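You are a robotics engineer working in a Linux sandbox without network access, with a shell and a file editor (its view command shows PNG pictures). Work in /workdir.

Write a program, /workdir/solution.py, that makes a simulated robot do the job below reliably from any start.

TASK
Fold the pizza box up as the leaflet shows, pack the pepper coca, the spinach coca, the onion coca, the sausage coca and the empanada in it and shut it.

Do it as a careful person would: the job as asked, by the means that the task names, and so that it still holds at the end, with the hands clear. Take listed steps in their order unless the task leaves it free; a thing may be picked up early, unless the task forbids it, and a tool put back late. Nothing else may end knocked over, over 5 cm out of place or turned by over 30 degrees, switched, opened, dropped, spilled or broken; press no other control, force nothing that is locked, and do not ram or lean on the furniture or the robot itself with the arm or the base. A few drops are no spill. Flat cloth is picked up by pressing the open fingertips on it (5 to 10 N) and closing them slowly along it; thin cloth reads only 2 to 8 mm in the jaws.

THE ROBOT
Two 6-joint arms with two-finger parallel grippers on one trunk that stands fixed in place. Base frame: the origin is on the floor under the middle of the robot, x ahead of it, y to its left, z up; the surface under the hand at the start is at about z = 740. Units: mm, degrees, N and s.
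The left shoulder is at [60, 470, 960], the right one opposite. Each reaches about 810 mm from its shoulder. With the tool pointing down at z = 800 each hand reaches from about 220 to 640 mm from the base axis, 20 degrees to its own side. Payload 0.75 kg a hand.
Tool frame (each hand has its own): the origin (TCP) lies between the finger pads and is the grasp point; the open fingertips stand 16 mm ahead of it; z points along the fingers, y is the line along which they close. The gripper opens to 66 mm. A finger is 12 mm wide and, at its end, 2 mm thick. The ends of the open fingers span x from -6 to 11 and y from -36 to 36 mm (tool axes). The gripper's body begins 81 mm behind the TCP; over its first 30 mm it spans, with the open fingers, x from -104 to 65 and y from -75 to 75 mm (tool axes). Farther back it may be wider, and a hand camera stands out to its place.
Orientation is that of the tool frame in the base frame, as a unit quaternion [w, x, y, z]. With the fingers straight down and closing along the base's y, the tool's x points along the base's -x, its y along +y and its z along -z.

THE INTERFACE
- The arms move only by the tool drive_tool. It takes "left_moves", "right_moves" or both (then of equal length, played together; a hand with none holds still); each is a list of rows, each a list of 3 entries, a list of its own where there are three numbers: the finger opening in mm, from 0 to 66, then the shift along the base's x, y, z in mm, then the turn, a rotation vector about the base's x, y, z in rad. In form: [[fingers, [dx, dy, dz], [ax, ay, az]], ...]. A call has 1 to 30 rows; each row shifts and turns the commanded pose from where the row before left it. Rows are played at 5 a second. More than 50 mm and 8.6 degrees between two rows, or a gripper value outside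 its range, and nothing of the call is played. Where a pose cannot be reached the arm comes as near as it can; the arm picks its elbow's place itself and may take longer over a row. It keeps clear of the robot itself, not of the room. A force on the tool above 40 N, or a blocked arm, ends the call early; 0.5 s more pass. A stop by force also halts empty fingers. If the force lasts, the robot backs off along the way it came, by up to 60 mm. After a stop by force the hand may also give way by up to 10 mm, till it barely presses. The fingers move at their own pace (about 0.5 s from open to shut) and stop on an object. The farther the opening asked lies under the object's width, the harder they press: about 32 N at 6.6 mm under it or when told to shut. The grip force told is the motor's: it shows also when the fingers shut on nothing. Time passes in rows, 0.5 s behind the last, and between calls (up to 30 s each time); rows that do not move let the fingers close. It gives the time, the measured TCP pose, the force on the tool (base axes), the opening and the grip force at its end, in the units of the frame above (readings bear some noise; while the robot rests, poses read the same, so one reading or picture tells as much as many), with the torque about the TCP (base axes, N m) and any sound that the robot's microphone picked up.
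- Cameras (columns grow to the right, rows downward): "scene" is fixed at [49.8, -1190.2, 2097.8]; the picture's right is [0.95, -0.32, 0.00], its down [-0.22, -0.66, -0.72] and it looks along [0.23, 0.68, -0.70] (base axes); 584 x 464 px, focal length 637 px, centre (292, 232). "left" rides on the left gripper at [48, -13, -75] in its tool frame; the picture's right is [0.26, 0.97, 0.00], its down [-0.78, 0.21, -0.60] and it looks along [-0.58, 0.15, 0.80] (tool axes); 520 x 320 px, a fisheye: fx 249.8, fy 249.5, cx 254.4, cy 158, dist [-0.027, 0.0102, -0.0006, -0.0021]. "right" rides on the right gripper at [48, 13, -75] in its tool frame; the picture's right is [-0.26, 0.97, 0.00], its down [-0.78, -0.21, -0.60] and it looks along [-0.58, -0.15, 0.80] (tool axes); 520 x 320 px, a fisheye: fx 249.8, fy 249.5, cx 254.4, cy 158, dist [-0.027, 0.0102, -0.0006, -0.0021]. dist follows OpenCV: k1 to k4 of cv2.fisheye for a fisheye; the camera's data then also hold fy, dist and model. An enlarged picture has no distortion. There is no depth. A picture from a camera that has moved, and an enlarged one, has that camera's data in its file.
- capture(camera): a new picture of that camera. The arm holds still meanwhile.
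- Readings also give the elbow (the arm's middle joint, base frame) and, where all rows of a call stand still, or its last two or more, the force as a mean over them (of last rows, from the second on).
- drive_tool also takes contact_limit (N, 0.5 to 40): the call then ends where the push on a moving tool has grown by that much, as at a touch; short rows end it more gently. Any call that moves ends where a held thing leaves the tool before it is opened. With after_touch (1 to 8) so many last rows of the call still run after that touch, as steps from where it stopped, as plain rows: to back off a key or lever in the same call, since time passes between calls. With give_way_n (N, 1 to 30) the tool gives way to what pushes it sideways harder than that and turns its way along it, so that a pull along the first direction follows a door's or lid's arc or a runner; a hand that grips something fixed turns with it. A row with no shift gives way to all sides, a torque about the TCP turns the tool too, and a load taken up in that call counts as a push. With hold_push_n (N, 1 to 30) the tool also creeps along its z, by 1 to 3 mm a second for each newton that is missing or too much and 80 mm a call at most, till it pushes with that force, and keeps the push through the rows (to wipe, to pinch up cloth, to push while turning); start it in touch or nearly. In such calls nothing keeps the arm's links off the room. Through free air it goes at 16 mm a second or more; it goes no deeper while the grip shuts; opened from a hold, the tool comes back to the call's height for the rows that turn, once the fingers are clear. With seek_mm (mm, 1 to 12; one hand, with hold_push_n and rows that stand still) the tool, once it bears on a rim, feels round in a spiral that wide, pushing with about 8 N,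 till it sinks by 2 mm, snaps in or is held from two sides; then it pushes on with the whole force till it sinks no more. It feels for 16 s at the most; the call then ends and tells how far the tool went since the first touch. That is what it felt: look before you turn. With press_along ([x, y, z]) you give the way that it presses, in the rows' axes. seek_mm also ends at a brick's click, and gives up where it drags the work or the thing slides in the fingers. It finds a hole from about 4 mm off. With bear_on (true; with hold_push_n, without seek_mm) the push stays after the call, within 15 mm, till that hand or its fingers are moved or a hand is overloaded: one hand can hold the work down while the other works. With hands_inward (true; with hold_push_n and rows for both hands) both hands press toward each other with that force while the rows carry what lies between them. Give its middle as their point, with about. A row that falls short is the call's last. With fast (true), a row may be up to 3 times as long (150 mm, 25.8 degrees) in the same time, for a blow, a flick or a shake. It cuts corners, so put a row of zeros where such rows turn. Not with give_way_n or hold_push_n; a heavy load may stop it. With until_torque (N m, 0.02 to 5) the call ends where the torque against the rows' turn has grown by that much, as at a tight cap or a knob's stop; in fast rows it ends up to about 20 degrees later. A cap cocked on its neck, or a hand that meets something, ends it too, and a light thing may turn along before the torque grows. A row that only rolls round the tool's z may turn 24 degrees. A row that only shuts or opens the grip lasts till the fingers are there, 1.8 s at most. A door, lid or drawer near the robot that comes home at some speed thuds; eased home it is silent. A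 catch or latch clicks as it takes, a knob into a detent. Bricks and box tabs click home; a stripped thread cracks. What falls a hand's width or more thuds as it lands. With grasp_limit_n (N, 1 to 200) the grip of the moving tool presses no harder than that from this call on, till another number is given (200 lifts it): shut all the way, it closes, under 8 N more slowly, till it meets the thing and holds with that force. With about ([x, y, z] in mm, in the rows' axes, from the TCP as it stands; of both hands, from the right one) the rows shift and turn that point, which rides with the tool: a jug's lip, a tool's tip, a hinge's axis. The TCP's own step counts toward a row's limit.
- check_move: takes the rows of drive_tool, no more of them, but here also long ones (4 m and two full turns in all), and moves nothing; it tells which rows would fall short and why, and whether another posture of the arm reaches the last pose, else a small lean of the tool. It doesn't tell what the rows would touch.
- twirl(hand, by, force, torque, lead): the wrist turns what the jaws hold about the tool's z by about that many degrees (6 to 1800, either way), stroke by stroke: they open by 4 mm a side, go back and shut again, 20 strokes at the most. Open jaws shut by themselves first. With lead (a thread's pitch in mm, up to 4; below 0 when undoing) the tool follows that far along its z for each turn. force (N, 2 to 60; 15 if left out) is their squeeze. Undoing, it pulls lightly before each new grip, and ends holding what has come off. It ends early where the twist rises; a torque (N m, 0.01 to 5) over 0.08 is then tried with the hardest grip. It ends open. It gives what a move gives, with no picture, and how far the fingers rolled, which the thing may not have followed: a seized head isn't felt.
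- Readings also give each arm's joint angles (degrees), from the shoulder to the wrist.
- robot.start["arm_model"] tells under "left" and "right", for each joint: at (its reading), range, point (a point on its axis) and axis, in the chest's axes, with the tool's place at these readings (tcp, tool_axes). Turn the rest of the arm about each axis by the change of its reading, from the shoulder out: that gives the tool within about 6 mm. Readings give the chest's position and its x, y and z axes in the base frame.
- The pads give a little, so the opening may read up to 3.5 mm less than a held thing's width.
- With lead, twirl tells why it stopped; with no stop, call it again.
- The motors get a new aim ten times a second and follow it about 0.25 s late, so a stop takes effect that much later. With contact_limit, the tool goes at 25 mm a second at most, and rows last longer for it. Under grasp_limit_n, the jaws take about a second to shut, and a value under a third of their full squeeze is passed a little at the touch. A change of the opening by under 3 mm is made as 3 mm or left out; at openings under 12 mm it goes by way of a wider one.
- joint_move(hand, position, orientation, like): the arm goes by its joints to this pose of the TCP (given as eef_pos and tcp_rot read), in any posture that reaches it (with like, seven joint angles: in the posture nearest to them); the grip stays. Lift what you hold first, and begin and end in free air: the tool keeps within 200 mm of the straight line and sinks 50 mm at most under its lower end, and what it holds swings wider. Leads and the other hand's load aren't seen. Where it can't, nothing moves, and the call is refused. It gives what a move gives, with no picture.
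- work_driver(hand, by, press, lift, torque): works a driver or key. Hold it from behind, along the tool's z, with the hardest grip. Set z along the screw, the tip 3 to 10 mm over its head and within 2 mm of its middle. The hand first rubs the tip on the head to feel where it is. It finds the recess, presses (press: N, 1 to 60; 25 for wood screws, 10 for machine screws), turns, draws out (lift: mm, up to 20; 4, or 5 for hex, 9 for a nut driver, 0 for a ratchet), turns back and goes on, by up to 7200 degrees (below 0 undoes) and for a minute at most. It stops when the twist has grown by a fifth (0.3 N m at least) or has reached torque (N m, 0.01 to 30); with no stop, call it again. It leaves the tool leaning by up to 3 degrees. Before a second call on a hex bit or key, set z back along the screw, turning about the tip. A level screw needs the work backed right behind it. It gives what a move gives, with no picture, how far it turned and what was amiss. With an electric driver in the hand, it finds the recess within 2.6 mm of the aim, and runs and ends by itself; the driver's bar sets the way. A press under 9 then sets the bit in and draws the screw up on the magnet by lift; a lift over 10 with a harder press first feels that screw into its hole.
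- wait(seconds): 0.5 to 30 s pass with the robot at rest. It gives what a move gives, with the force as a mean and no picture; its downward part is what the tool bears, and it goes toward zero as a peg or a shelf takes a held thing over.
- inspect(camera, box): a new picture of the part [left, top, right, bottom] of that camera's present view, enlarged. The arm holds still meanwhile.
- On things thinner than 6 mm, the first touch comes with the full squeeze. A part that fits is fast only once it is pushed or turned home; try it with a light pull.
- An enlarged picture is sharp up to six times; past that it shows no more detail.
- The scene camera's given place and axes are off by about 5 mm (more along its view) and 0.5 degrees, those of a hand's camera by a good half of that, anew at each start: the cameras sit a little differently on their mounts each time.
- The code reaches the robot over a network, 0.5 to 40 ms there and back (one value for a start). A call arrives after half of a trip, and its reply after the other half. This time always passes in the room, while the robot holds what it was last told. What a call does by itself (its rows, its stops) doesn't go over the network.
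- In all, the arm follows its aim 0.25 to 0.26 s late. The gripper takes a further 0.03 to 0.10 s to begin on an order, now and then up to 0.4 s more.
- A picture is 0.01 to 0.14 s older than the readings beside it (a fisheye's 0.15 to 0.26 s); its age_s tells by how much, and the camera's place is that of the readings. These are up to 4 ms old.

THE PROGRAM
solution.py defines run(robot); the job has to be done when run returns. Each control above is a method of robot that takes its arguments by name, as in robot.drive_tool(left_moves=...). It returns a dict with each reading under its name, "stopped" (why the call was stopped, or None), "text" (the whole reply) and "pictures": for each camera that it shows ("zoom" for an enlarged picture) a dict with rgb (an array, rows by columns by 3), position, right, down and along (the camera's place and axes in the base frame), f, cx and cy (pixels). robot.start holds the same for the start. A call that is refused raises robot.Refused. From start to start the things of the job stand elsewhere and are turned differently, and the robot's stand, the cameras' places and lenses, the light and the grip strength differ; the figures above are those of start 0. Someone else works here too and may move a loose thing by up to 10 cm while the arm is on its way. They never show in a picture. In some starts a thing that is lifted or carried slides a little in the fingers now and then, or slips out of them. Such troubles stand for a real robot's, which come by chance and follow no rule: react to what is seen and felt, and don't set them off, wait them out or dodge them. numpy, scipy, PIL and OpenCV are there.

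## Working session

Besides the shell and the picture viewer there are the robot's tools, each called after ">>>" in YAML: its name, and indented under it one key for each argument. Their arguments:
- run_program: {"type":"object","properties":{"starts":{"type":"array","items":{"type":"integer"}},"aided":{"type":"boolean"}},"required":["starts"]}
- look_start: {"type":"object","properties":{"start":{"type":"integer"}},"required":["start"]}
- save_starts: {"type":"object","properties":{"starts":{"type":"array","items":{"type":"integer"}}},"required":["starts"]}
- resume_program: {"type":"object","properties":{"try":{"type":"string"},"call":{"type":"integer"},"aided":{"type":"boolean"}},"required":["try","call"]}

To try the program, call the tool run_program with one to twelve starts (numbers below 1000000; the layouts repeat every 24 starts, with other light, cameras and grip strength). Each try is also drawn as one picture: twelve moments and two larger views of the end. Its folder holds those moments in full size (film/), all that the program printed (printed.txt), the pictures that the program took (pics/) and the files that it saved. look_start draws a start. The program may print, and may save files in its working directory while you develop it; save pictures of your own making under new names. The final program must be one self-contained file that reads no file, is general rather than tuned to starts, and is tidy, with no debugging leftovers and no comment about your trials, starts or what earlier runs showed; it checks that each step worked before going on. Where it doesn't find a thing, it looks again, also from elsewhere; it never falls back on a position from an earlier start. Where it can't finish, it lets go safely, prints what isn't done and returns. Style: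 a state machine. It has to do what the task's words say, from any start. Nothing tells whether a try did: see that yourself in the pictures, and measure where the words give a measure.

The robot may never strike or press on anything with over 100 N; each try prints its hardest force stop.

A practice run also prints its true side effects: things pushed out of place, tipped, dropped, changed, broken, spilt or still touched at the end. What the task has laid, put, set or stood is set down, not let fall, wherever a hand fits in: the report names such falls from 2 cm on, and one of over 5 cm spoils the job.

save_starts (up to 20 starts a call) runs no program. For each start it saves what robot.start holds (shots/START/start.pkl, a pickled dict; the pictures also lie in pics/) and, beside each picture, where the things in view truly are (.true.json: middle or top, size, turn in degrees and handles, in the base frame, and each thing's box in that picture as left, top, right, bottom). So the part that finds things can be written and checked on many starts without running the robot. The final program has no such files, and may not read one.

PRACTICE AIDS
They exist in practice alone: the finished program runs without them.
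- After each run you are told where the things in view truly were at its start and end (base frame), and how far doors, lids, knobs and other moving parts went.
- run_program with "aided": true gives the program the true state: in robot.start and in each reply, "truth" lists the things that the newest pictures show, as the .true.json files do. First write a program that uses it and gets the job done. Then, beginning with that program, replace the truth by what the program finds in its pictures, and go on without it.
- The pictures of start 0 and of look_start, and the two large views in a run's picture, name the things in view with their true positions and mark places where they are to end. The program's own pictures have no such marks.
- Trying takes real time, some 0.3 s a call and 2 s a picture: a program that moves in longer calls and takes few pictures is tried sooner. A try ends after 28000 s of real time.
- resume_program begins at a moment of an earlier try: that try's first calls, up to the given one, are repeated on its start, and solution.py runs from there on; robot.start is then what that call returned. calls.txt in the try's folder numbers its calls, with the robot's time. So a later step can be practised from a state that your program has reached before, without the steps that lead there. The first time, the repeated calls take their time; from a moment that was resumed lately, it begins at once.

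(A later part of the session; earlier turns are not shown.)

>>> run_program:
  starts: [2,6,7,9,10,11,13,15,17,20,22,23]
  aided: true

```text
start 2: the program ran to its end; ended at 1340 s after 494 calls; force stops 1, the hardest at 40 N; side effects: none; picture: runs/085_start2/film.png
truly, at the start (base frame, mm): pizza box middle [450.0, 30.0, 741.0], turned 180.0 degrees; pepper coca middle [576.0, 454.0, 760.0], turned -165.0 degrees; pizza box inside top [450.0, 29.0, 743.0], turned 180.0 degrees; spinach coca middle [605.0, 374.0, 760.0], turned -166.0 degrees; onion coca middle [635.0, 294.0, 760.0], turned -156.0 degrees; sausage coca middle [347.0, -463.0, 760.0], turned 78.0 degrees; empanada middle [264.0, -445.0, 760.0], turned 81.0 degrees; pizza box right back ear middle [322.0, -86.0, 741.0], turned to 0.0 degrees (shut 90.0, open 0.0); pizza box right lid wing middle [332.0, -202.0, 741.0], turned to 0.0 degrees (shut 90.0, open 0.0); pizza box back wall middle [449.0, -87.0, 741.0], turned to -0.0 degrees (shut 90.0, open 0.0); pizza box right side middle [323.0, 31.0, 741.0], turned to 0.0 degrees (shut 90.0, open 0.0); pizza box lid middle [449.0, -199.0, 741.0], turned to 0.0 degrees (shut 90.0, open 0.0); pizza box right front ear middle [323.0, 148.0, 741.0], turned to -0.0 degrees (shut 90.0, open 0.0); pizza box inner wall middle [451.0, 205.0, 741.0], turned to -0.0 degrees (shut 90.0, open 0.0); pizza box wall top middle [451.0, 177.0, 741.0], turned to -0.0 degrees (shut 90.0, open 0.0); pizza box front wall middle [450.0, 148.0, 741.0], turned to -0.0 degrees (shut 90.0, open 0.0)
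truly, at the end (base frame, mm): pizza box middle [350.0, 52.0, 742.0], turned 150.0 degrees; pepper coca middle [576.0, 454.0, 760.0], turned -165.0 degrees; pizza box inside top [349.0, 50.0, 743.0], turned 150.0 degrees; spinach coca middle [605.0, 374.0, 760.0], turned -166.0 degrees; onion coca middle [635.0, 294.0, 760.0], turned -156.0 degrees; sausage coca middle [347.0, -463.0, 760.0], turned 78.0 degrees; empanada middle [264.0, -445.0, 760.0], turned 81.0 degrees; serving board middle [306.0, -454.0, 745.0], turned 78.0 degrees; pizza box lid flap middle [180.0, -239.0, 742.0], turned to 0.1 degrees (shut 90.0, open 0.0); pizza box left lid wing middle [334.0, -208.0, 742.0], turned to 0.7 degrees (shut 90.0, open 0.0); pizza box right front ear middle [333.0, 164.0, 766.0], turned to 89.1 degrees (shut 90.0, open 0.0); pizza box inner wall middle [400.0, 137.0, 796.0], turned to 71.6 degrees (shut 90.0, open 0.0); pizza box front wall middle [404.0, 144.0, 762.0], turned to 52.1 degrees (shut 90.0, open 0.0); serving board middle [605.0, 374.0, 745.0], turned -160.0 degrees; pizza box lid middle [234.0, -146.0, 741.0], turned to 0.0 degrees (shut 90.0, open 0.0); pizza box right side middle [263.0, 103.0, 767.0], turned to 91.0 degrees (shut 90.0, open 0.0)
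truly, parts that move: pizza box right back ear turns from 90 (shut) to 0 (open) degrees: 0 at the start, -71.9 to 162.7 on the way, 96 at the end; pizza box right lid wing turns from 90 (shut) to 0 (open) degrees: 0 at the start, 0 to 0.3 on the way, 0.3 at the end; pizza box back wall turns from 90 (shut) to 0 (open) degrees: -0 at the start, -1.6 to 1.8 on the way, -0 at the end; pizza box right side turns from 90 (shut) to 0 (open) degrees: 0 at the start, 0 to 158.8 on the way, 91 at the end; pizza box lid turns from 90 (shut) to 0 (open) degrees: 0 at the start, -0.5 to 2 on the way, 0 at the end; pizza box right front ear turns from 90 (shut) to 0 (open) degrees: -0 at the start, -72 to 162.9 on the way, 89.1 at the end; pizza box inner wall turns from 90 (shut) to 0 (open) degrees: -0 at the start, -0 to 120.1 on the way, 71.6 at the end; pizza box wall top turns from 90 (shut) to 0 (open) degrees: -0 at the start, -0.3 to 70.5 on the way, 38.4 at the end
Not done: the front, the tabs, the wings, the flap, raising the lid, packing, shutting the lid (rolling the front did not work in 6 tries).

start 6: the program ran to its end; ended at 2056 s after 755 calls; force stops 0; side effects: none; picture: runs/085_start6/film.png
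truly, at the start (base frame, mm): pizza box middle [412.0, 163.0, 741.0], turned 148.0 degrees; pepper coca middle [677.0, 493.0, 760.0], turned 88.0 degrees; pizza box inside top [411.0, 162.0, 743.0], turned 148.0 degrees; spinach coca middle [592.0, 489.0, 760.0], turned 87.0 degrees; onion coca middle [507.0, 485.0, 760.0], turned 97.0 degrees; sausage coca middle [425.0, -382.0, 760.0], turned -134.0 degrees; empanada middle [486.0, -442.0, 760.0], turned -131.0 degrees; pizza box left lid wing middle [387.0, -96.0, 741.0], turned to 0.0 degrees (shut 90.0, open 0.0); pizza box lid middle [290.0, -31.0, 741.0], turned to -0.0 degrees (shut 90.0, open 0.0); pizza box lid flap middle [233.0, -122.0, 741.0], turned to 0.0 degrees (shut 90.0, open 0.0); pizza box back wall middle [350.0, 64.0, 741.0], turned to -0.0 degrees (shut 90.0, open 0.0); pizza box left back ear middle [457.0, -3.0, 741.0], turned to 0.0 degrees (shut 90.0, open 0.0); pizza box right lid wing middle [189.0, 28.0, 741.0], turned to 0.0 degrees (shut 90.0, open 0.0); pizza box right back ear middle [242.0, 132.0, 741.0], turned to 0.0 degrees (shut 90.0, open 0.0); pizza box left side middle [520.0, 96.0, 741.0], turned to 0.0 degrees (shut 90.0, open 0.0); pizza box right side middle [304.0, 231.0, 741.0], turned to 0.0 degrees (shut 90.0, open 0.0)
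truly, at the end (base frame, mm): pizza box middle [336.0, 42.0, 741.0], turned -172.0 degrees; pizza box inside top [336.0, 40.0, 743.0], turned -172.0 degrees; serving board middle [455.0, -412.0, 745.0], turned -134.0 degrees; pizza box wall top middle [324.0, 130.0, 793.0], turned to 84.8 degrees (shut 90.0, open 0.0); pizza box front wall middle [324.0, 133.0, 767.0], turned to 89.5 degrees (shut 90.0, open 0.0); pizza box lid flap middle [325.0, 122.0, 780.0], turned to 89.4 degrees (shut 90.0, open 0.0); pizza box inner wall middle [325.0, 126.0, 768.0], turned to 94.4 degrees (shut 90.0, open 0.0); serving board middle [592.0, 489.0, 745.0], turned 93.0 degrees
truly, parts that move: pizza box left lid wing turns from 90 (shut) to 0 (open) degrees: 0 at the start, 0 to 172 on the way, 124.9 at the end; pizza box lid turns from 90 (shut) to 0 (open) degrees: -0 at the start, -1.2 to 93.7 on the way, 89.7 at the end; pizza box lid flap turns from 90 (shut) to 0 (open) degrees: 0 at the start, 0 to 112.4 on the way, 89.4 at the end; pizza box back wall turns from 90 (shut) to 0 (open) degrees: -0 at the start, -1.6 to 90.7 on the way, 87.4 at the end; pizza box left back ear turns from 90 (shut) to 0 (open) degrees: 0 at the start, -72.9 to 163.1 on the way, 89.5 at the end; pizza box right lid wing turns from 90 (shut) to 0 (open) degrees: 0 at the start, 0 to 172 on the way, 103.2 at the end; pizza box right back ear turns from 90 (shut) to 0 (open) degrees: 0 at the start, -72.9 to 162 on the way, 89.6 at the end; pizza box left side turns from 90 (shut) to 0 (open) degrees: 0 at the start, 0 to 160.5 on the way, 91 at the end

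start 7: the program ran to its end; ended at 1323 s after 503 calls; force stops 1, the hardest at 44 N; side effects: none; picture: runs/085_start7/film.png
truly, at the start (base frame, mm): pizza box middle [412.0, 125.0, 741.0], turned 153.0 degrees; pepper coca middle [497.0, 596.0, 760.0], turned 166.0 degrees; pizza box inside top [411.0, 123.0, 743.0], turned 153.0 degrees; spinach coca middle [484.0, 512.0, 760.0], turned 165.0 degrees; onion coca middle [470.0, 428.0, 760.0], turned 175.0 degrees; sausage coca middle [701.0, -368.0, 760.0], turned 54.0 degrees; empanada middle [633.0, -318.0, 760.0], turned 57.0 degrees; pizza box lid middle [307.0, -79.0, 741.0], turned to -0.0 degrees (shut 90.0, open 0.0); pizza box back wall middle [358.0, 21.0, 741.0], turned to -0.0 degrees (shut 90.0, open 0.0); pizza box right lid wing middle [202.0, -28.0, 741.0], turned to 0.0 degrees (shut 90.0, open 0.0); pizza box right back ear middle [246.0, 79.0, 741.0], turned to 0.0 degrees (shut 90.0, open 0.0); pizza box lid flap middle [258.0, -174.0, 741.0], turned to 0.0 degrees (shut 90.0, open 0.0); pizza box left lid wing middle [410.0, -135.0, 741.0], turned to 0.0 degrees (shut 90.0, open 0.0); pizza box left back ear middle [472.0, -37.0, 741.0], turned to 0.0 degrees (shut 90.0, open 0.0); pizza box right side middle [299.0, 183.0, 741.0], turned to 0.0 degrees (shut 90.0, open 0.0); pizza box left side middle [525.0, 67.0, 741.0], turned to 0.0 degrees (shut 90.0, open 0.0)
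truly, at the end (base frame, mm): pizza box middle [387.0, 33.0, 741.0], turned 155.0 degrees; pepper coca middle [497.0, 596.0, 760.0], turned 166.0 degrees; pizza box inside top [387.0, 32.0, 743.0], turned 155.0 degrees; spinach coca middle [484.0, 512.0, 760.0], turned 165.0 degrees; onion coca middle [470.0, 428.0, 760.0], turned 175.0 degrees; sausage coca middle [701.0, -368.0, 760.0], turned 54.0 degrees; empanada middle [633.0, -318.0, 760.0], turned 57.0 degrees; pizza box lid flap middle [245.0, -272.0, 742.0], turned to 0.1 degrees (shut 90.0, open 0.0); serving board middle [484.0, 512.0, 745.0], turned 171.0 degrees; pizza box left lid wing middle [395.0, -227.0, 742.0], turned to 0.6 degrees (shut 90.0, open 0.0); pizza box lid middle [290.0, -174.0, 742.0], turned to -0.1 degrees (shut 90.0, open 0.0); pizza box right front ear middle [360.0, 144.0, 766.0], turned to 89.6 degrees (shut 90.0, open 0.0); pizza box inner wall middle [429.0, 123.0, 796.0], turned to 71.6 degrees (shut 90.0, open 0.0); pizza box front wall middle [433.0, 131.0, 762.0], turned to 52.1 degrees (shut 90.0, open 0.0); pizza box right lid wing middle [183.0, -128.0, 742.0], turned to 0.1 degrees (shut 90.0, open 0.0); pizza box right side middle [296.0, 76.0, 767.0], turned to 91.9 degrees (shut 90.0, open 0.0)
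truly, parts that move: pizza box lid turns from 90 (shut) to 0 (open) degrees: -0 at the start, -0.3 to 1.4 on the way, -0.1 at the end; pizza box back wall turns from 90 (shut) to 0 (open) degrees: -0 at the start, -2 to 0.3 on the way, 0.1 at the end; pizza box right lid wing turns from 90 (shut) to 0 (open) degrees: 0 at the start, 0 to 0.2 on the way, 0.1 at the end; pizza box right back ear turns from 90 (shut) to 0 (open) degrees: 0 at the start, -71.7 to 161.9 on the way, 96 at the end; pizza box lid flap turns from 90 (shut) to 0 (open) degrees: 0 at the start, 0 to 0.2 on the way, 0.1 at the end; pizza box left lid wing turns from 90 (shut) to 0 (open) degrees: 0 at the start, 0 to 0.7 on the way, 0.6 at the end; pizza box left back ear turns from 90 (shut) to 0 (open) degrees: 0 at the start, -73.6 to 161.5 on the way, 96.2 at the end; pizza box right side turns from 90 (shut) to 0 (open) degrees: 0 at the start, 0 to 158.7 on the way, 91.9 at the end
Not done: the front, the tabs, the wings, the flap, raising the lid, packing, shutting the lid (rolling the front did not work in 6 tries).

start 9: the program ran to its end; ended at 1986 s after 784 calls; force stops 1, the hardest at 41 N; side effects: coca piece2 broken; picture: runs/085_start9/film.png
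truly, at the start (base frame, mm): pizza box middle [377.0, 83.0, 741.0], turned 153.0 degrees; pepper coca middle [486.0, 450.0, 760.0], turned 16.0 degrees; pizza box inside top [377.0, 81.0, 743.0], turned 153.0 degrees; spinach coca middle [456.0, 530.0, 760.0], turned 14.0 degrees; onion coca middle [427.0, 609.0, 760.0], turned 24.0 degrees; sausage coca middle [413.0, -426.0, 760.0], turned 55.0 degrees; empanada middle [344.0, -376.0, 760.0], turned 57.0 degrees; pizza box back wall middle [324.0, -22.0, 741.0], turned to -0.0 degrees (shut 90.0, open 0.0); pizza box inner wall middle [456.0, 239.0, 741.0], turned to -0.0 degrees (shut 90.0, open 0.0); pizza box lid middle [274.0, -122.0, 741.0], turned to 0.0 degrees (shut 90.0, open 0.0); pizza box right back ear middle [211.0, 36.0, 741.0], turned to 0.0 degrees (shut 90.0, open 0.0); pizza box wall top middle [444.0, 213.0, 741.0], turned to -0.0 degrees (shut 90.0, open 0.0); pizza box right front ear middle [317.0, 245.0, 741.0], turned to -0.0 degrees (shut 90.0, open 0.0); pizza box front wall middle [430.0, 188.0, 741.0], turned to -0.0 degrees (shut 90.0, open 0.0); pizza box right lid wing middle [168.0, -72.0, 741.0], turned to 0.0 degrees (shut 90.0, open 0.0); pizza box left back ear middle [438.0, -79.0, 741.0], turned to 0.0 degrees (shut 90.0, open 0.0)
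truly, at the end (base frame, mm): pizza box middle [336.0, 67.0, 741.0], turned -180.0 degrees; pizza box inside top [336.0, 65.0, 743.0], turned -180.0 degrees; serving board middle [378.0, -401.0, 745.0], turned 54.0 degrees; serving board middle [460.0, 537.0, 745.0], turned 23.0 degrees; pizza box wall top middle [335.0, 155.0, 793.0], turned to 80.0 degrees (shut 90.0, open 0.0); pizza box front wall middle [335.0, 158.0, 767.0], turned to 89.5 degrees (shut 90.0, open 0.0); pizza box inner wall middle [335.0, 151.0, 769.0], turned to 99.0 degrees (shut 90.0, open 0.0); pizza box lid middle [336.0, 60.0, 790.0], turned to 93.6 degrees (shut 90.0, open 0.0); pizza box right side middle [235.0, 66.0, 767.0], turned to 91.5 degrees (shut 90.0, open 0.0); pizza box right lid wing middle [243.0, 62.0, 771.0], turned to 103.3 degrees (shut 90.0, open 0.0)
truly, parts that move: pizza box back wall turns from 90 (shut) to 0 (open) degrees: -0 at the start, -3.4 to 90.7 on the way, 87.7 at the end; pizza box inner wall turns from 90 (shut) to 0 (open) degrees: -0 at the start, -0.1 to 109.8 on the way, 99 at the end; pizza box lid turns from 90 (shut) to 0 (open) degrees: 0 at the start, -1.8 to 93.6 on the way, 93.6 at the end; pizza box right back ear turns from 90 (shut) to 0 (open) degrees: 0 at the start, -70.4 to 163.9 on the way, 90.5 at the end; pizza box wall top turns from 90 (shut) to 0 (open) degrees: -0 at the start, -0.1 to 98.5 on the way, 80 at the end; pizza box right front ear turns from 90 (shut) to 0 (open) degrees: -0 at the start, -70.5 to 163.6 on the way, 89.6 at the end; pizza box front wall turns from 90 (shut) to 0 (open) degrees: -0 at the start, -0 to 90.5 on the way, 89.5 at the end; pizza box right lid wing turns from 90 (shut) to 0 (open)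 degrees: 0 at the start, 0 to 172 on the way, 103.3 at the end

start 10: the program ran to its end; ended at 1794 s after 696 calls; force stops 1, the hardest at 40 N; side effects: none; picture: runs/085_start10/film.png
truly, at the start (base frame, mm): pizza box middle [420.0, 111.0, 741.0], turned 172.0 degrees; pepper coca middle [567.0, 465.0, 760.0], turned 76.0 degrees; pizza box inside top [420.0, 109.0, 743.0], turned 172.0 degrees; spinach coca middle [483.0, 479.0, 760.0], turned 75.0 degrees; onion coca middle [400.0, 492.0, 760.0], turned 85.0 degrees; sausage coca middle [512.0, -373.0, 760.0], turned 73.0 degrees; empanada middle [431.0, -347.0, 760.0], turned 75.0 degrees; pizza box back wall middle [403.0, -5.0, 741.0], turned to -0.0 degrees (shut 90.0, open 0.0); pizza box lid middle [387.0, -116.0, 741.0], turned to 0.0 degrees (shut 90.0, open 0.0); pizza box right lid wing middle [271.0, -102.0, 741.0], turned to 0.0 degrees (shut 90.0, open 0.0); pizza box right back ear middle [277.0, 14.0, 741.0], turned to 0.0 degrees (shut 90.0, open 0.0); pizza box lid flap middle [372.0, -222.0, 741.0], turned to 0.0 degrees (shut 90.0, open 0.0); pizza box left lid wing middle [502.0, -136.0, 741.0], turned to 0.0 degrees (shut 90.0, open 0.0); pizza box left back ear middle [529.0, -23.0, 741.0], turned to 0.0 degrees (shut 90.0, open 0.0); pizza box right side middle [294.0, 129.0, 741.0], turned to 0.0 degrees (shut 90.0, open 0.0); serving board middle [483.0, 479.0, 745.0], turned 81.0 degrees
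truly, at the end (base frame, mm): pizza box middle [326.0, 68.0, 741.0], turned -180.0 degrees; pizza box inside top [326.0, 66.0, 743.0], turned -180.0 degrees; serving board middle [483.0, 479.0, 745.0], turned 81.0 degrees; serving board middle [472.0, -360.0, 745.0], turned 72.0 degrees; pizza box wall top middle [325.0, 156.0, 793.0], turned to 83.5 degrees (shut 90.0, open 0.0); pizza box front wall middle [325.0, 159.0, 767.0], turned to 89.5 degrees (shut 90.0, open 0.0); pizza box lid flap middle [325.0, 148.0, 780.0], turned to 89.3 degrees (shut 90.0, open 0.0); pizza box inner wall middle [325.0, 152.0, 768.0], turned to 95.7 degrees (shut 90.0, open 0.0); pizza box lid middle [326.0, 60.0, 797.0], turned to 89.9 degrees (shut 90.0, open 0.0); pizza box right lid wing middle [233.0, 64.0, 777.0], turned to 102.4 degrees (shut 90.0, open 0.0)
truly, parts that move: pizza box back wall turns from 90 (shut) to 0 (open) degrees: -0 at the start, -3 to 90.7 on the way, 87.4 at the end; pizza box lid turns from 90 (shut) to 0 (open) degrees: 0 at the start, -1.9 to 92.5 on the way, 89.9 at the end; pizza box right lid wing turns from 90 (shut) to 0 (open) degrees: 0 at the start, 0 to 172 on the way, 102.4 at the end; pizza box right back ear turns from 90 (shut) to 0 (open) degrees: 0 at the start, -64.2 to 162.2 on the way, 90.5 at the end; pizza box lid flap turns from 90 (shut) to 0 (open) degrees: 0 at the start, 0 to 115 on the way, 89.3 at the end; pizza box left lid wing turns from 90 (shut) to 0 (open) degrees: 0 at the start, 0 to 172 on the way, 128.8 at the end; pizza box left back ear turns from 90 (shut) to 0 (open) degrees: 0 at the start, -74.2 to 164.4 on the way, 89.5 at the end; pizza box right side turns from 90 (shut) to 0 (open) degrees: 0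 at the start, 0 to 157.7 on the way, 91.3 at the end

start 11: the simulator could not run this start; take another

start 13: the simulator could not run this start; take another

start 15: the program ran to its end; ended at 1425 s after 521 calls; force stops 2, the hardest at 40 N; side effects: none; picture: runs/085_start15/film.png
truly, at the start (base frame, mm): pizza box middle [403.0, 53.0, 741.0], turned 164.0 degrees; pepper coca middle [480.0, 478.0, 760.0], turned 98.0 degrees; pizza box inside top [403.0, 51.0, 743.0], turned 164.0 degrees; spinach coca middle [397.0, 458.0, 760.0], turned 97.0 degrees; onion coca middle [314.0, 439.0, 760.0], turned 107.0 degrees; sausage coca middle [666.0, -384.0, 760.0], turned 101.0 degrees; empanada middle [582.0, -399.0, 760.0], turned 104.0 degrees; pizza box right front ear middle [315.0, 202.0, 741.0], turned to -0.0 degrees (shut 90.0, open 0.0); pizza box wall top middle [445.0, 193.0, 741.0], turned to -0.0 degrees (shut 90.0, open 0.0); pizza box front wall middle [437.0, 165.0, 741.0], turned to -0.0 degrees (shut 90.0, open 0.0); pizza box inner wall middle [453.0, 220.0, 741.0], turned to -0.0 degrees (shut 90.0, open 0.0); pizza box right side middle [281.0, 89.0, 741.0], turned to 0.0 degrees (shut 90.0, open 0.0); pizza box left front ear middle [558.0, 130.0, 741.0], turned to -0.0 degrees (shut 90.0, open 0.0); serving board middle [397.0, 458.0, 745.0], turned 103.0 degrees; pizza box left side middle [525.0, 17.0, 741.0], turned to 0.0 degrees (shut 90.0, open 0.0); pizza box right back ear middle [249.0, -23.0, 741.0], turned to 0.0 degrees (shut 90.0, open 0.0)
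truly, at the end (base frame, mm): pizza box middle [397.0, 31.0, 741.0], turned 158.0 degrees; pepper coca middle [480.0, 478.0, 760.0], turned 98.0 degrees; pizza box inside top [396.0, 30.0, 743.0], turned 158.0 degrees; spinach coca middle [397.0, 458.0, 760.0], turned 97.0 degrees; onion coca middle [314.0, 439.0, 760.0], turned 107.0 degrees; sausage coca middle [666.0, -384.0, 760.0], turned 101.0 degrees; empanada middle [582.0, -399.0, 760.0], turned 104.0 degrees; serving board middle [397.0, 458.0, 745.0], turned 103.0 degrees; pizza box lid flap middle [273.0, -282.0, 742.0], turned to 0.1 degrees (shut 90.0, open 0.0); pizza box left lid wing middle [420.0, -228.0, 742.0], turned to 0.2 degrees (shut 90.0, open 0.0); pizza box lid middle [313.0, -182.0, 742.0], turned to -0.0 degrees (shut 90.0, open 0.0); pizza box right front ear middle [363.0, 140.0, 766.0], turned to 89.3 degrees (shut 90.0, open 0.0); pizza box right lid wing middle [202.0, -142.0, 742.0], turned to 0.6 degrees (shut 90.0, open 0.0); pizza box inner wall middle [433.0, 124.0, 796.0], turned to 71.0 degrees (shut 90.0, open 0.0); serving board middle [624.0, -391.0, 745.0], turned 101.0 degrees; pizza box front wall middle [436.0, 131.0, 762.0], turned to 52.1 degrees (shut 90.0, open 0.0)
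truly, parts that move: pizza box right front ear turns from 90 (shut) to 0 (open) degrees: -0 at the start, -72.3 to 162 on the way, 89.3 at the end; pizza box wall top turns from 90 (shut) to 0 (open) degrees: -0 at the start, -0.6 to 70.2 on the way, 38.4 at the end; pizza box front wall turns from 90 (shut) to 0 (open) degrees: -0 at the start, -2.4 to 90.5 on the way, 52.1 at the end; pizza box inner wall turns from 90 (shut) to 0 (open) degrees: -0 at the start, -0.1 to 119.7 on the way, 71 at the end; pizza box right side turns from 90 (shut) to 0 (open) degrees: 0 at the start, 0 to 160.4 on the way, 91.9 at the end; pizza box left front ear turns from 90 (shut) to 0 (open) degrees: -0 at the start, -75.1 to 163.6 on the way, 89.3 at the end; pizza box left side turns from 90 (shut) to 0 (open) degrees: 0 at the start, 0 to 161.3 on the way, 91.7 at the end; pizza box right back ear turns from 90 (shut) to 0 (open) degrees: 0 at the start, -72.7 to 164.7 on the way, 97.8 at the end
Not done: the front, the tabs, the wings, the flap, raising the lid, packing, shutting the lid (rolling the front did not work in 6 tries).

start 17: the program ran to its end; ended at 1543 s after 529 calls; force stops 0; side effects: none; picture: runs/085_start17/film.png
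truly, at the start (base frame, mm): pizza box middle [361.0, 121.0, 741.0], turned -178.0 degrees; pepper coca middle [520.0, 434.0, 760.0], turned 47.0 degrees; pizza box inside top [361.0, 119.0, 743.0], turned -178.0 degrees; spinach coca middle [454.0, 487.0, 760.0], turned 46.0 degrees; onion coca middle [387.0, 539.0, 760.0], turned 56.0 degrees; sausage coca middle [410.0, -476.0, 760.0], turned -46.0 degrees; empanada middle [472.0, -417.0, 760.0], turned -43.0 degrees; pizza box inner wall middle [354.0, 295.0, 741.0], turned to -0.0 degrees (shut 90.0, open 0.0); pizza box wall top middle [355.0, 267.0, 741.0], turned to -0.0 degrees (shut 90.0, open 0.0); pizza box front wall middle [356.0, 238.0, 741.0], turned to -0.0 degrees (shut 90.0, open 0.0); pizza box left front ear middle [483.0, 244.0, 741.0], turned to -0.0 degrees (shut 90.0, open 0.0); serving board middle [454.0, 487.0, 745.0], turned 52.0 degrees; pizza box right front ear middle [229.0, 233.0, 741.0], turned to -0.0 degrees (shut 90.0, open 0.0); pizza box left side middle [488.0, 126.0, 741.0], turned to 0.0 degrees (shut 90.0, open 0.0); pizza box right lid wing middle [253.0, -116.0, 741.0], turned to 0.0 degrees (shut 90.0, open 0.0); pizza box right back ear middle [239.0, -1.0, 741.0], turned to 0.0 degrees (shut 90.0, open 0.0)
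truly, at the end (base frame, mm): pizza box middle [400.0, 29.0, 741.0], turned 145.0 degrees; pepper coca middle [520.0, 434.0, 760.0], turned 47.0 degrees; pizza box inside top [399.0, 28.0, 743.0], turned 145.0 degrees; spinach coca middle [454.0, 487.0, 760.0], turned 46.0 degrees; onion coca middle [387.0, 539.0, 760.0], turned 56.0 degrees; sausage coca middle [410.0, -476.0, 760.0], turned -46.0 degrees; empanada middle [472.0, -417.0, 760.0], turned -43.0 degrees; serving board middle [441.0, -446.0, 745.0], turned -46.0 degrees; serving board middle [454.0, 487.0, 745.0], turned 52.0 degrees; pizza box lid flap middle [205.0, -245.0, 742.0], turned to 0.1 degrees (shut 90.0, open 0.0); pizza box left lid wing middle [360.0, -228.0, 742.0], turned to 0.6 degrees (shut 90.0, open 0.0); pizza box lid middle [267.0, -157.0, 741.0], turned to -0.0 degrees (shut 90.0, open 0.0); pizza box right front ear middle [393.0, 143.0, 766.0], turned to 89.4 degrees (shut 90.0, open 0.0); pizza box wall top middle [471.0, 130.0, 785.0], turned to 38.2 degrees (shut 90.0, open 0.0); pizza box inner wall middle [457.0, 110.0, 796.0], turned to 71.6 degrees (shut 90.0, open 0.0); pizza box right side middle [317.0, 88.0, 767.0], turned to 91.7 degrees (shut 90.0, open 0.0)
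truly, parts that move: pizza box inner wall turns from 90 (shut) to 0 (open) degrees: -0 at the start, -0 to 120.3 on the way, 71.6 at the end; pizza box wall top turns from 90 (shut) to 0 (open) degrees: -0 at the start, -0.1 to 72.9 on the way, 38.2 at the end; pizza box front wall turns from 90 (shut) to 0 (open) degrees: -0 at the start, -1.6 to 90.5 on the way, 52.1 at the end; pizza box left front ear turns from 90 (shut) to 0 (open) degrees: -0 at the start, -74.8 to 162.2 on the way, 89.7 at the end; pizza box right front ear turns from 90 (shut) to 0 (open) degrees: -0 at the start, -75.3 to 161.9 on the way, 89.4 at the end; pizza box left side turns from 90 (shut) to 0 (open) degrees: 0 at the start, 0 to 161.2 on the way, 91.9 at the end; pizza box right lid wing turns from 90 (shut) to 0 (open) degrees: 0 at the start, 0 to 0.4 on the way, 0.4 at the end; pizza box right back ear turns from 90 (shut) to 0 (open) degrees: 0 at the start, -75.7 to 162.9 on the way, 96.8 at the end
Not done: the front, the tabs, the wings, the flap, raising the lid, packing, shutting the lid (rolling the front did not work in 6 tries).

start 20: the program did not end by itself; ended at 1159 s after 474 calls; force stops 4, the hardest at 41 N; side effects: coca box lid is still touched; coca box left dust is still touched; picture: runs/085_start20/film.png
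truly, at the start (base frame, mm): pizza box middle [333.0, 103.0, 742.0], turned -165.0 degrees; pepper coca middle [308.0, 457.0, 760.0], turned -21.0 degrees; pizza box inside top [333.0, 101.0, 743.0], turned -165.0 degrees; spinach coca middle [332.0, 538.0, 760.0], turned -23.0 degrees; onion coca middle [356.0, 620.0, 760.0], turned -13.0 degrees; sausage coca middle [358.0, -393.0, 760.0], turned 54.0 degrees; empanada middle [289.0, -343.0, 760.0], turned 57.0 degrees; serving board middle [332.0, 538.0, 745.0], turned -16.0 degrees; pizza box back wall middle [363.0, -10.0, 742.0], turned to -0.0 degrees (shut 90.0, open 0.0); pizza box lid middle [392.0, -118.0, 741.0], turned to 0.0 degrees (shut 90.0, open 0.0); pizza box inner wall middle [288.0, 272.0, 741.0], turned to 0.0 degrees (shut 90.0, open 0.0); pizza box right back ear middle [240.0, -42.0, 742.0], turned to 0.0 degrees (shut 90.0, open 0.0); pizza box left front ear middle [425.0, 249.0, 741.0], turned to 0.0 degrees (shut 90.0, open 0.0); pizza box left back ear middle [486.0, 23.0, 742.0], turned to -0.0 degrees (shut 90.0, open 0.0); pizza box wall top middle [295.0, 244.0, 741.0], turned to 0.0 degrees (shut 90.0, open 0.0); pizza box right lid wing middle [280.0, -152.0, 741.0], turned to 0.0 degrees (shut 90.0, open 0.0)
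truly, at the end (base frame, mm): pizza box middle [335.0, 137.0, 742.0], turned -179.0 degrees; pepper coca middle [285.0, 462.0, 760.0], turned -27.0 degrees; pizza box inside top [335.0, 135.0, 743.0], turned -179.0 degrees; spinach coca middle [317.0, 541.0, 760.0], turned -29.0 degrees; onion coca middle [350.0, 620.0, 760.0], turned -19.0 degrees; sausage coca middle [358.0, -393.0, 760.0], turned 54.0 degrees; empanada middle [289.0, -343.0, 760.0], turned 57.0 degrees; pizza box left lid wing middle [457.0, -93.0, 742.0], turned to 1.8 degrees (shut 90.0, open 0.0); pizza box lid middle [340.0, -92.0, 741.0], turned to 0.1 degrees (shut 90.0, open 0.0); pizza box left back ear middle [410.0, 54.0, 767.0], turned to 96.7 degrees (shut 90.0, open 0.0); pizza box back wall middle [337.0, 20.0, 742.0], turned to -0.1 degrees (shut 90.0, open 0.0); pizza box lid flap middle [342.0, -200.0, 742.0], turned to 0.8 degrees (shut 90.0, open 0.0); pizza box left side middle [436.0, 139.0, 767.0], turned to 90.1 degrees (shut 90.0, open 0.0); pizza box right back ear middle [264.0, 50.0, 766.0], turned to 96.5 degrees (shut 90.0, open 0.0); pizza box right lid wing middle [223.0, -98.0, 746.0], turned to 12.0 degrees (shut 90.0, open 0.0); pizza box wall top middle [333.0, 225.0, 793.0], turned to 80.5 degrees (shut 90.0, open 0.0)
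truly, parts that move: pizza box back wall turns from 90 (shut) to 0 (open) degrees: -0 at the start, -1.3 to 1.1 on the way, -0.1 at the end; pizza box lid turns from 90 (shut) to 0 (open) degrees: 0 at the start, -0.4 to 2.4 on the way, 0.1 at the end; pizza box inner wall turns from 90 (shut) to 0 (open) degrees: 0 at the start, 0 to 109.1 on the way, 98.6 at the end; pizza box right back ear turns from 90 (shut) to 0 (open) degrees: 0 at the start, -62.1 to 163.8 on the way, 96.5 at the end; pizza box left front ear turns from 90 (shut) to 0 (open) degrees: 0 at the start, -62.1 to 160.4 on the way, 89.6 at the end; pizza box left back ear turns from 90 (shut) to 0 (open) degrees: -0 at the start, -62.5 to 162.3 on the way, 96.7 at the end; pizza box wall top turns from 90 (shut) to 0 (open) degrees: 0 at the start, -0.2 to 98 on the way, 80.5 at the end; pizza box right lid wing turns from 90 (shut) to 0 (open) degrees: 0 at the start, 0 to 34 on the way, 12 at the end

start 22: the program ran to its end; ended at 397 s after 211 calls; force stops 4, the hardest at 40 N; side effects: none; picture: runs/085_start22/film.png
truly, at the start (base frame, mm): pizza box middle [345.0, -8.0, 741.0], turned 156.0 degrees; pepper coca middle [596.0, 241.0, 760.0], turned 56.0 degrees; pizza box inside top [344.0, -10.0, 743.0], turned 156.0 degrees; spinach coca middle [522.0, 283.0, 760.0], turned 55.0 degrees; onion coca middle [448.0, 324.0, 760.0], turned 65.0 degrees; sausage coca middle [531.0, -549.0, 760.0], turned -31.0 degrees; empanada middle [575.0, -476.0, 760.0], turned -28.0 degrees; pizza box right front ear middle [278.0, 151.0, 741.0], turned to -0.0 degrees (shut 90.0, open 0.0); pizza box front wall middle [394.0, 98.0, 741.0], turned to -0.0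 degrees (shut 90.0, open 0.0); pizza box wall top middle [406.0, 125.0, 741.0], turned to -0.0 degrees (shut 90.0, open 0.0); pizza box inner wall middle [417.0, 151.0, 741.0], turned to -0.0 degrees (shut 90.0, open 0.0); pizza box right side middle [229.0, 44.0, 741.0], turned to 0.0 degrees (shut 90.0, open 0.0); pizza box back wall middle [297.0, -115.0, 741.0], turned to -0.0 degrees (shut 90.0, open 0.0); pizza box left back ear middle [413.0, -167.0, 741.0], turned to 0.0 degrees (shut 90.0, open 0.0); pizza box left front ear middle [509.0, 46.0, 741.0], turned to -0.0 degrees (shut 90.0, open 0.0); pizza box lid middle [250.0, -217.0, 741.0], turned to -0.0 degrees (shut 90.0, open 0.0)
truly, at the end (base frame, mm): pizza box middle [346.0, 11.0, 742.0], turned 133.0 degrees; pepper coca middle [596.0, 241.0, 760.0], turned 56.0 degrees; pizza box inside top [345.0, 9.0, 743.0], turned 133.0 degrees; spinach coca middle [522.0, 283.0, 760.0], turned 55.0 degrees; onion coca middle [448.0, 324.0, 760.0], turned 65.0 degrees; sausage coca middle [531.0, -549.0, 760.0], turned -31.0 degrees; empanada middle [575.0, -476.0, 760.0], turned -28.0 degrees; pizza box left lid wing middle [256.0, -234.0, 742.0], turned to 1.1 degrees (shut 90.0, open 0.0); pizza box right front ear middle [346.0, 182.0, 751.0], turned to 0.2 degrees (shut 90.0, open 0.0); serving board middle [553.0, -512.0, 745.0], turned -31.0 degrees; serving board middle [522.0, 283.0, 745.0], turned 61.0 degrees; pizza box lid flap middle [100.0, -220.0, 742.0], turned to 0.0 degrees (shut 90.0, open 0.0); pizza box left back ear middle [348.0, -162.0, 746.0], turned to 1.2 degrees (shut 90.0, open 0.0); pizza box lid middle [179.0, -146.0, 741.0], turned to 0.0 degrees (shut 90.0, open 0.0);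 pizza box right side middle [260.0, 102.0, 751.0], turned to 22.4 degrees (shut 90.0, open 0.0); pizza box inner wall middle [473.0, 130.0, 742.0], turned to -0.1 degrees (shut 90.0, open 0.0)
truly, parts that move: pizza box right front ear turns from 90 (shut) to 0 (open) degrees: -0 at the start, -0 to 0.7 on the way, 0.2 at the end; pizza box front wall turns from 90 (shut) to 0 (open) degrees: -0 at the start, -0 to 1.1 on the way, 0 at the end; pizza box wall top turns from 90 (shut) to 0 (open) degrees: -0 at the start, -0.1 to -0 on the way, 0 at the end; pizza box inner wall turns from 90 (shut) to 0 (open) degrees: -0 at the start, -0.1 to -0 on the way, -0.1 at the end; pizza box right side turns from 90 (shut) to 0 (open) degrees: 0 at the start, 0 to 48.1 on the way, 22.4 at the end; pizza box back wall turns from 90 (shut) to 0 (open) degrees: -0 at the start, -0 to 1.9 on the way, -0 at the end; pizza box left back ear turns from 90 (shut) to 0 (open) degrees: 0 at the start, 0 to 1.4 on the way, 1.2 at the end; pizza box left front ear turns from 90 (shut) to 0 (open) degrees: -0 at the start, -0 to 0.6 on the way, 0.3 at the end
Not done: the sides, the ears, the front, the tabs, the wings, the flap, raising the lid, packing, shutting the lid (folding the right side did not work in 7 tries).

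start 23: the program ran to its end; ended at 1297 s after 483 calls; force stops 0; side effects: none; picture: runs/085_start23/film.png
truly, at the start (base frame, mm): pizza box middle [289.0, 52.0, 741.0], turned -168.0 degrees; pepper coca middle [443.0, 367.0, 760.0], turned 31.0 degrees; pizza box inside top [289.0, 50.0, 743.0], turned -168.0 degrees; spinach coca middle [394.0, 436.0, 760.0], turned 29.0 degrees; onion coca middle [345.0, 505.0, 760.0], turned 39.0 degrees; sausage coca middle [385.0, -448.0, 760.0], turned 131.0 degrees; empanada middle [320.0, -503.0, 760.0], turned 134.0 degrees; pizza box left front ear middle [388.0, 194.0, 741.0], turned to -0.0 degrees (shut 90.0, open 0.0); pizza box inner wall middle [252.0, 222.0, 741.0], turned to -0.0 degrees (shut 90.0, open 0.0); pizza box wall top middle [258.0, 195.0, 741.0], turned to -0.0 degrees (shut 90.0, open 0.0); pizza box front wall middle [264.0, 166.0, 741.0], turned to -0.0 degrees (shut 90.0, open 0.0); pizza box back wall middle [314.0, -63.0, 741.0], turned to -0.0 degrees (shut 90.0, open 0.0); pizza box right back ear middle [190.0, -89.0, 741.0], turned to 0.0 degrees (shut 90.0, open 0.0); pizza box lid middle [338.0, -172.0, 741.0], turned to 0.0 degrees (shut 90.0, open 0.0); pizza box left side middle [413.0, 79.0, 741.0], turned to 0.0 degrees (shut 90.0, open 0.0); pizza box right lid wing middle [224.0, -200.0, 741.0], turned to 0.0 degrees (shut 90.0, open 0.0)
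truly, at the end (base frame, mm): pizza box middle [365.0, 58.0, 741.0], turned 158.0 degrees; pepper coca middle [447.0, 372.0, 760.0], turned 32.0 degrees; pizza box inside top [364.0, 57.0, 743.0], turned 158.0 degrees; spinach coca middle [396.0, 440.0, 760.0], turned 31.0 degrees; onion coca middle [345.0, 507.0, 760.0], turned 41.0 degrees; sausage coca middle [385.0, -448.0, 760.0], turned 131.0 degrees; empanada middle [320.0, -503.0, 760.0], turned 134.0 degrees; serving board middle [352.0, -475.0, 745.0], turned 131.0 degrees; serving board middle [396.0, 440.0, 745.0], turned 37.0 degrees; pizza box lid flap middle [240.0, -255.0, 742.0], turned to 0.1 degrees (shut 90.0, open 0.0); pizza box left lid wing middle [388.0, -201.0, 742.0], turned to 0.6 degrees (shut 90.0, open 0.0); pizza box right front ear middle [331.0, 167.0, 766.0], turned to 89.4 degrees (shut 90.0, open 0.0); pizza box inner wall middle [402.0, 150.0, 796.0], turned to 72.3 degrees (shut 90.0, open 0.0); pizza box lid middle [280.0, -155.0, 742.0], turned to -0.1 degrees (shut 90.0, open 0.0); pizza box front wall middle [405.0, 158.0, 762.0], turned to 52.2 degrees (shut 90.0, open 0.0); pizza box right side middle [271.0, 95.0, 767.0], turned to 91.6 degrees (shut 90.0, open 0.0)
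truly, parts that move: pizza box left front ear turns from 90 (shut) to 0 (open) degrees: -0 at the start, -68.8 to 162.8 on the way, 89.4 at the end; pizza box inner wall turns from 90 (shut) to 0 (open) degrees: -0 at the start, -0 to 121.5 on the way, 72.3 at the end; pizza box wall top turns from 90 (shut) to 0 (open) degrees: -0 at the start, -0.1 to 69 on the way, 38.1 at the end; pizza box front wall turns from 90 (shut) to 0 (open) degrees: -0 at the start, -1.1 to 90.6 on the way, 52.2 at the end; pizza box back wall turns from 90 (shut) to 0 (open) degrees: -0 at the start, -0.8 to 1.7 on the way, 0.1 at the end; pizza box right back ear turns from 90 (shut) to 0 (open) degrees: 0 at the start, -68.5 to 164 on the way, 96.9 at the end; pizza box lid turns from 90 (shut) to 0 (open) degrees: 0 at the start, -0.1 to 1.5 on the way, -0.1 at the end; pizza box left side turns from 90 (shut) to 0 (open) degrees: 0 at the start, 0 to 159.4 on the way, 91.7 at the end
Not done: the front, the tabs, the wings, the flap, raising the lid, packing, shutting the lid (rolling the front did not work in 6 tries).
```

```bash
cd /workdir; ls runs | grep 085; for s in 2 7 17 23; do echo "# $s"; sed 's/  */ /g;s/\[ /[/g' runs/085_start$s/say.txt | cut -c1-150; done; cat dev/tr.py
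```

```text
085_start10
085_start11
085_start13
085_start15
085_start17
085_start2
085_start20
085_start22
085_start23
085_start6
085_start7
085_start9
# 2
0 layout 2
29 survey>fold_sides 450 38 181 err[0 8 1]
43 STOP call:1174 row 1 (left): at 40 N (the readi
47 recover>fold_sides 450 34 177 RS=7 err[2 8 1]
60 fold_sides>fold_sides 404 43 165 err[1 7 1]
79 fold_sides>fold_sides 403 57 159 LS=7(9) err[2 11 1]
97 fold_sides>fold_sides 404 75 151 LS=11(13) err[5 14 1]
118 fold_sides>fold_sides 413 65 145 RS=77(80) RFE=-35~10(-1) RBE=-35~10(-1) err[0 10 1]
141 fold_sides>fold_sides 414 65 144 RS=96 RFE=-41 RBE=-35~10(-41) err[0 10 1]
169 fold_sides>fold_sides 416 67 143 LS=90 LFE=-15 LBE=-28~3(-16) err[2 8 1]
195 fold_sides>fold_sides 417 70 143 LS=98 LFE=-44 LBE=-45 err[3 11 1]
195 fold_sides>fold_ears 417 70 143 err[3 11 1]
211 fold_ears>fold_ears 413 67 142 RS=95(90) RFE=85 RBE=-35~10(-41) err[0 9 0]
214 NOFIT 214 look:1273<sight<take
214 EXC the box is not where it was
216 recover>fold_ears 415 68 143 RS=92 RBE=-43(-41) err[2 10 1]
226 fold_ears>fold_ears 397 100 158 RS=93 err[0 9 1]
242 fold_ears>fold_ears 396 99 158 LS=97(92) LFE=86 err[2 8 1]
258 fold_ears>fold_ears 397 102 158 RBE=96 LS=93 err[2 10 1]
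270 fold_ears>fold_ears 360 61 158 err[2 8 1]
285 fold_ears>fold_ears 358 59 157 LBE=97 err[3 5 1]
285 fold_ears>fold_front 358 59 157 err[3 5 1]
324 NOFIT 324 look:1273<inspect<perform
328 fold_front>fold_front 355 60 157 FW=52 WT=37~2(38) IW=70~2 RFE=86~2(89) err[0 7 1]
360 fold_front>fold_front 356 61 156 RFE=86~2(89) LFE=86~2(90) err[2 9 1]
391 fold_front>fold_front 355 60 155 RFE=86~2(89) LFE=86~2(90) err[2 9 1]
421 fold_front>fold_front 355 59 154 RFE=86~2(89) LFE=86~2(90) err[3 9 2]
452 fold_front>fold_front 355 58 152 RFE=86~2(89) LFE=86~2(90) err[2 9 1]
462 fold_front>fold_front 352 59 152 LFE=86~2(90) err[1 8 1]
493 fold_front>fold_front 353 59 151 RFE=86~2(89) LFE=86~2(90) err[3 7 1]
493 STUCK rolling the front did not work in 6 tries
494 give_up>None 353 59 151 RFE=86~2(89) err[3 7 1]
494 end 21:47 real 2990s cpu 114s sim 1340s
# 7
0 layout 7
29 survey>fold_sides 408 130 154 err[-4 5 1]
47 fold_sides>fold_sides 407 132 154 RS=11 err[-4 6 1]
60 fold_sides>fold_sides 402 120 151 err[-4 5 1]
76 fold_sides>fold_sides 395 132 145 LS=2 err[-4 10 1]
94 fold_sides>fold_sides 379 131 146 LS=6(8) err[-3 10 0]
110 STOP call:1174 row 2 (right): at 44 N (the read
115 recover>fold_sides 380 132 139 LS=9(10) err[-4 5 1]
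137 fold_sides>fold_sides 382 132 138 RS=96 RFE=-40 RBE=-35~10(-41) err[-4 7 1]
166 fold_sides>fold_sides 383 135 137 LS=83 LFE=-35~10(-1) LBE=-35~10(-1) err[-4 6 0]
193 fold_sides>fold_sides 381 138 138 RBE=-35~10(-40) LS=96 LFE=-41 LBE=-35~10(-42) err[-5 7 1]
193 fold_sides>fold_ears 381 138 138 RBE=-35~10(-40) LBE=-35~10(-42) err[-5 7 1]
205 fold_ears>fold_ears 402 121 150 RS=93 RBE=-40 LBE=-35~10(-42) err[-4 6 1]
223 fold_ears>fold_ears 400 120 150 RFE=91 LBE=-35~10(-42) err[-5 6 1]
239 fold_ears>fold_ears 401 119 150 LS=93 LFE=87 LBE=-32~7(-42) err[-3 5 0]
250 fold_ears>fold_ears 397 103 165 LBE=-32~7(-42) err[-4 6 1]
266 fold_ears>fold_ears 398 105 165 RBE=98 LBE=-35~6(-42) err[-4 7 1]
270 fold_ears>fold_ears 398 104 165 LBE=-41 err[-4 6 1]
282 fold_ears>fold_ears 390 42 158 err[-3 5 1]
298 fold_ears>fold_ears 390 43 157 LBE=96 err[-2 5 0]
298 fold_ears>fold_front 390 43 157 err[-2 5 0]
339 NOFIT 339 look:1273<inspect<perform
341 fold_front>fold_front 388 39 157 FW=51 WT=36~2(38) IW=69~2 RFE=86~2(89) LFE=86~2(90) err[-3 5 1]
373 fold_front>fold_front 388 38 156 RFE=86~2(89) LFE=86~2(90) err[-1 8 1]
404 fold_front>fold_front 387 36 156 IW=72~2 RFE=86~2(89) LFE=86~2(90) err[-2 6 2]
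436 fold_front>fold_front 387 35 155 RFE=86~2(89) LFE=86~2(90) err[-2 6 1]
469 fold_front>fold_front 386 37 155 RFE=86~2(90) LFE=86~2(90) err[-1 6 1]
502 fold_front>fold_front 385 39 156 RFE=86~2(90) LFE=86~2(90) err[-2 6 1]
502 STUCK rolling the front did not work in 6 tries
503 give_up>None 385 39 156 RFE=86~2(90) err[-2 6 1]
503 end 21:47 real 3085s cpu 111s sim 1323s
# 17
0 layout 17
29 survey>fold_sides 360 121 182 
41 fold_sides>fold_sides 371 70 162 
59 fold_sides>fold_sides 372 72 162 RS=11 err[0 3 0]
76 fold_sides>fold_sides 370 79 158 LS=6 err[2 6 0]
94 fold_sides>fold_sides 371 83 150 LS=11 err[1 4 0]
117 fold_sides>fold_sides 379 76 147 RS=83(86) RFE=-9 RBE=-35~10(-10)
139 fold_sides>fold_sides 379 74 146 RS=92 RFE=-37(-26) RBE=-35~10(-26)
163 fold_sides>fold_sides 380 75 146 RS=98 RFE=-42 RBE=-35~10(-43)
191 fold_sides>fold_sides 380 76 145 LS=87 LFE=-10(-12) LBE=-29~3(-14)
217 fold_sides>fold_sides 379 79 144 LFE=-13 LBE=-15
240 fold_sides>fold_sides 381 80 144 LS=97 LFE=-43 LBE=-43
240 fold_sides>fold_ears 381 80 144 
256 fold_ears>fold_ears 378 80 144 RS=94(92) RFE=87 RBE=-35~10(-43)
271 fold_ears>fold_ears 379 81 144 RBE=-35~10(-43) LS=97(92) LFE=85
274 fold_ears>fold_ears 379 82 144 RBE=-43 LS=93
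284 fold_ears>fold_ears 387 81 158 
300 fold_ears>fold_ears 388 82 158 RBE=98
312 fold_ears>fold_ears 402 39 150 
327 fold_ears>fold_ears 400 38 149 LBE=97
327 fold_ears>fold_front 400 38 149 
369 fold_front>fold_front 400 34 148 FW=52 WT=36~2(38) IW=68~2(70) RFE=86~2(89) LS=94(92) LFE=86~2(90)
400 fold_front>fold_front 402 33 148 IW=70~2 RFE=86~2(89) LS=91 LFE=86~2(89)
433 fold_front>fold_front 402 36 148 RFE=86~2(89) LFE=86~2(89)
466 fold_front>fold_front 400 37 148 FW=53 IW=69~2(71) RFE=86~2(90) LFE=86~2(89)
497 fold_front>fold_front 401 34 147 RFE=86~2(89) LFE=86~2(89)
528 fold_front>fold_front 401 32 145 RFE=86~2(89) LFE=86~2(90)
528 STUCK rolling the front did not work in 6 tries
529 give_up>None 401 32 145 RFE=86~2(89)
529 end 21:52 real 3379s cpu 114s sim 1543s
# 23
0 layout 23
29 survey>fold_sides 285 51 192 err[-4 -1 0]
41 fold_sides>fold_sides 345 67 161 err[-5 0 0]
58 fold_sides>fold_sides 361 74 164 RS=12(10) err[-5 0 -1]
76 fold_sides>fold_sides 358 79 158 LS=8 err[-5 1 0]
98 fold_sides>fold_sides 365 73 155 RS=89 RFE=-12(-13) RBE=-35~10(1) err[-5 0 0]
121 fold_sides>fold_sides 366 75 155 RS=97(95) RFE=-38 RBE=-35~10(-39) err[-6 1 0]
148 fold_sides>fold_sides 367 75 154 LS=96 LFE=-38 LBE=-35~10(-38) err[-4 -1 0]
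148 fold_sides>fold_ears 367 75 154 err[-4 -1 0]
160 STOP call:1174 row 18 (left): the arm was blocke
166 recover>fold_ears 369 79 152 RS=91 RFE=-1(68) RBE=-39 LBE=-37 err[-5 0 0]
171 NOFIT 171 look:1273<sight
171 EXC the box is not where it was
175 recover>fold_ears 368 78 152 err[-6 0 0]
180 NOFIT 180 look:1273<sight
180 EXC the box is not where it was
184 recover>fold_ears 367 77 152 err[-6 0 0]
189 NOFIT 189 look:1273<sight
189 EXC the box is not where it was
193 recover>fold_ears 367 76 152 err[-5 0 0]
207 fold_ears>fold_ears 367 76 152 RS=92(84) RFE=104 err[-5 0 0]
223 fold_ears>fold_ears 369 76 152 LS=92(90) LFE=86 err[-3 -1 0]
234 fold_ears>fold_ears 396 99 156 RS=93 err[-4 0 0]
250 fold_ears>fold_ears 399 101 157 RBE=97
262 fold_ears>fold_ears 358 59 157 err[-5 0 0]
277 fold_ears>fold_ears 360 59 157 LBE=97 err[-4 0 0]
277 fold_ears>fold_front 360 59 157 err[-4 0 0]
320 fold_front>fold_front 358 57 157 FW=52 WT=36~2(38) IW=70~2 RFE=86~2(90) LS=93 LFE=86~2(90) err[-4 0 1]
351 fold_front>fold_front 363 56 155 IW=68~2(72) RFE=86~2(90) LFE=86~2(90) err[-5 1 0]
384 fold_front>fold_front 364 57 156 RFE=86~2(90) LFE=86~2(89)
417 fold_front>fold_front 361 58 157 IW=71~2 RFE=86~2(90) LFE=86~2(89)
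449 fold_front>fold_front 361 55 157 RFE=86~2(90) LFE=86~2(90) err[-3 0 0]
482 fold_front>fold_front 360 57 158 RFE=86~2(89) LFE=86~2(89) err[-5 -1 0]
482 STUCK rolling the front did not work in 6 tries
483 give_up>None 360 57 158 RFE=86~2(89) err[-5 -1 0]
483 end 21:47 real 3063s cpu 113s sim 1297s
"trace of calls: python3 dev/tr.py run from to [crease shorts]"
exec(open('/workdir/dev/ld.py').read())
L,K=load(sys.argv[1]); a,b=int(sys.argv[2]),int(sys.argv[3]); names=sys.argv[4].split(',') if len(sys.argv)>4 else []
rig=fake_rig(pickle.load(open('/workdir/shots/0/start.pkl','rb'))); last={}
for l in L:
    if not a<=l['n']<=b or 'time' not in l['r'] or l['where'][:3] in ('fly','par','tou'): continue
    box,A,fresh=l['truth']; r=l['r']; out=[l['n'],l['where'].split('<')[0][:16],f"t{r['time']:.0f}"]
    if box is not None: out.append('box %.0f %.0f %.0f'%tuple(box[:3])+(f' /{box[3]:.0f}' if box[3]>1 else ''))
    out+= [f"{short(n)}={v:.0f}" for n,v in A.items() if short(n) in names and n in fresh]
    rig.reply=r; rig.tracker.x=l['x']
    for arm in rig.arms:
        if arm.name in l.get('drive',{}) and l['drive'][arm.name][4].any() or arm.name in l.get('drive',{}) and arm.pose[2,3]<830:
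            arm.drive=Drive(*l['drive'][arm.name]); Rb=rig.box[:3,:3]; p=placed(inverse(rig.box)@arm.pose,[2.5,0,16])
            out.append(f"|{arm.name[0]} {p.round().astype(int)} miss{(Rb.T@arm.miss()).round().astype(int)} ff{(Rb.T@arm.drive.force).round().astype(int)} F{(Rb.T@arm.felt).round().astype(int)} w{arm.width:.0f} G{r[arm.name+'_grip_force']:.0f}")
    print(' '.join(' '.join(map(str,out)).split()).replace('[ ','['))
```

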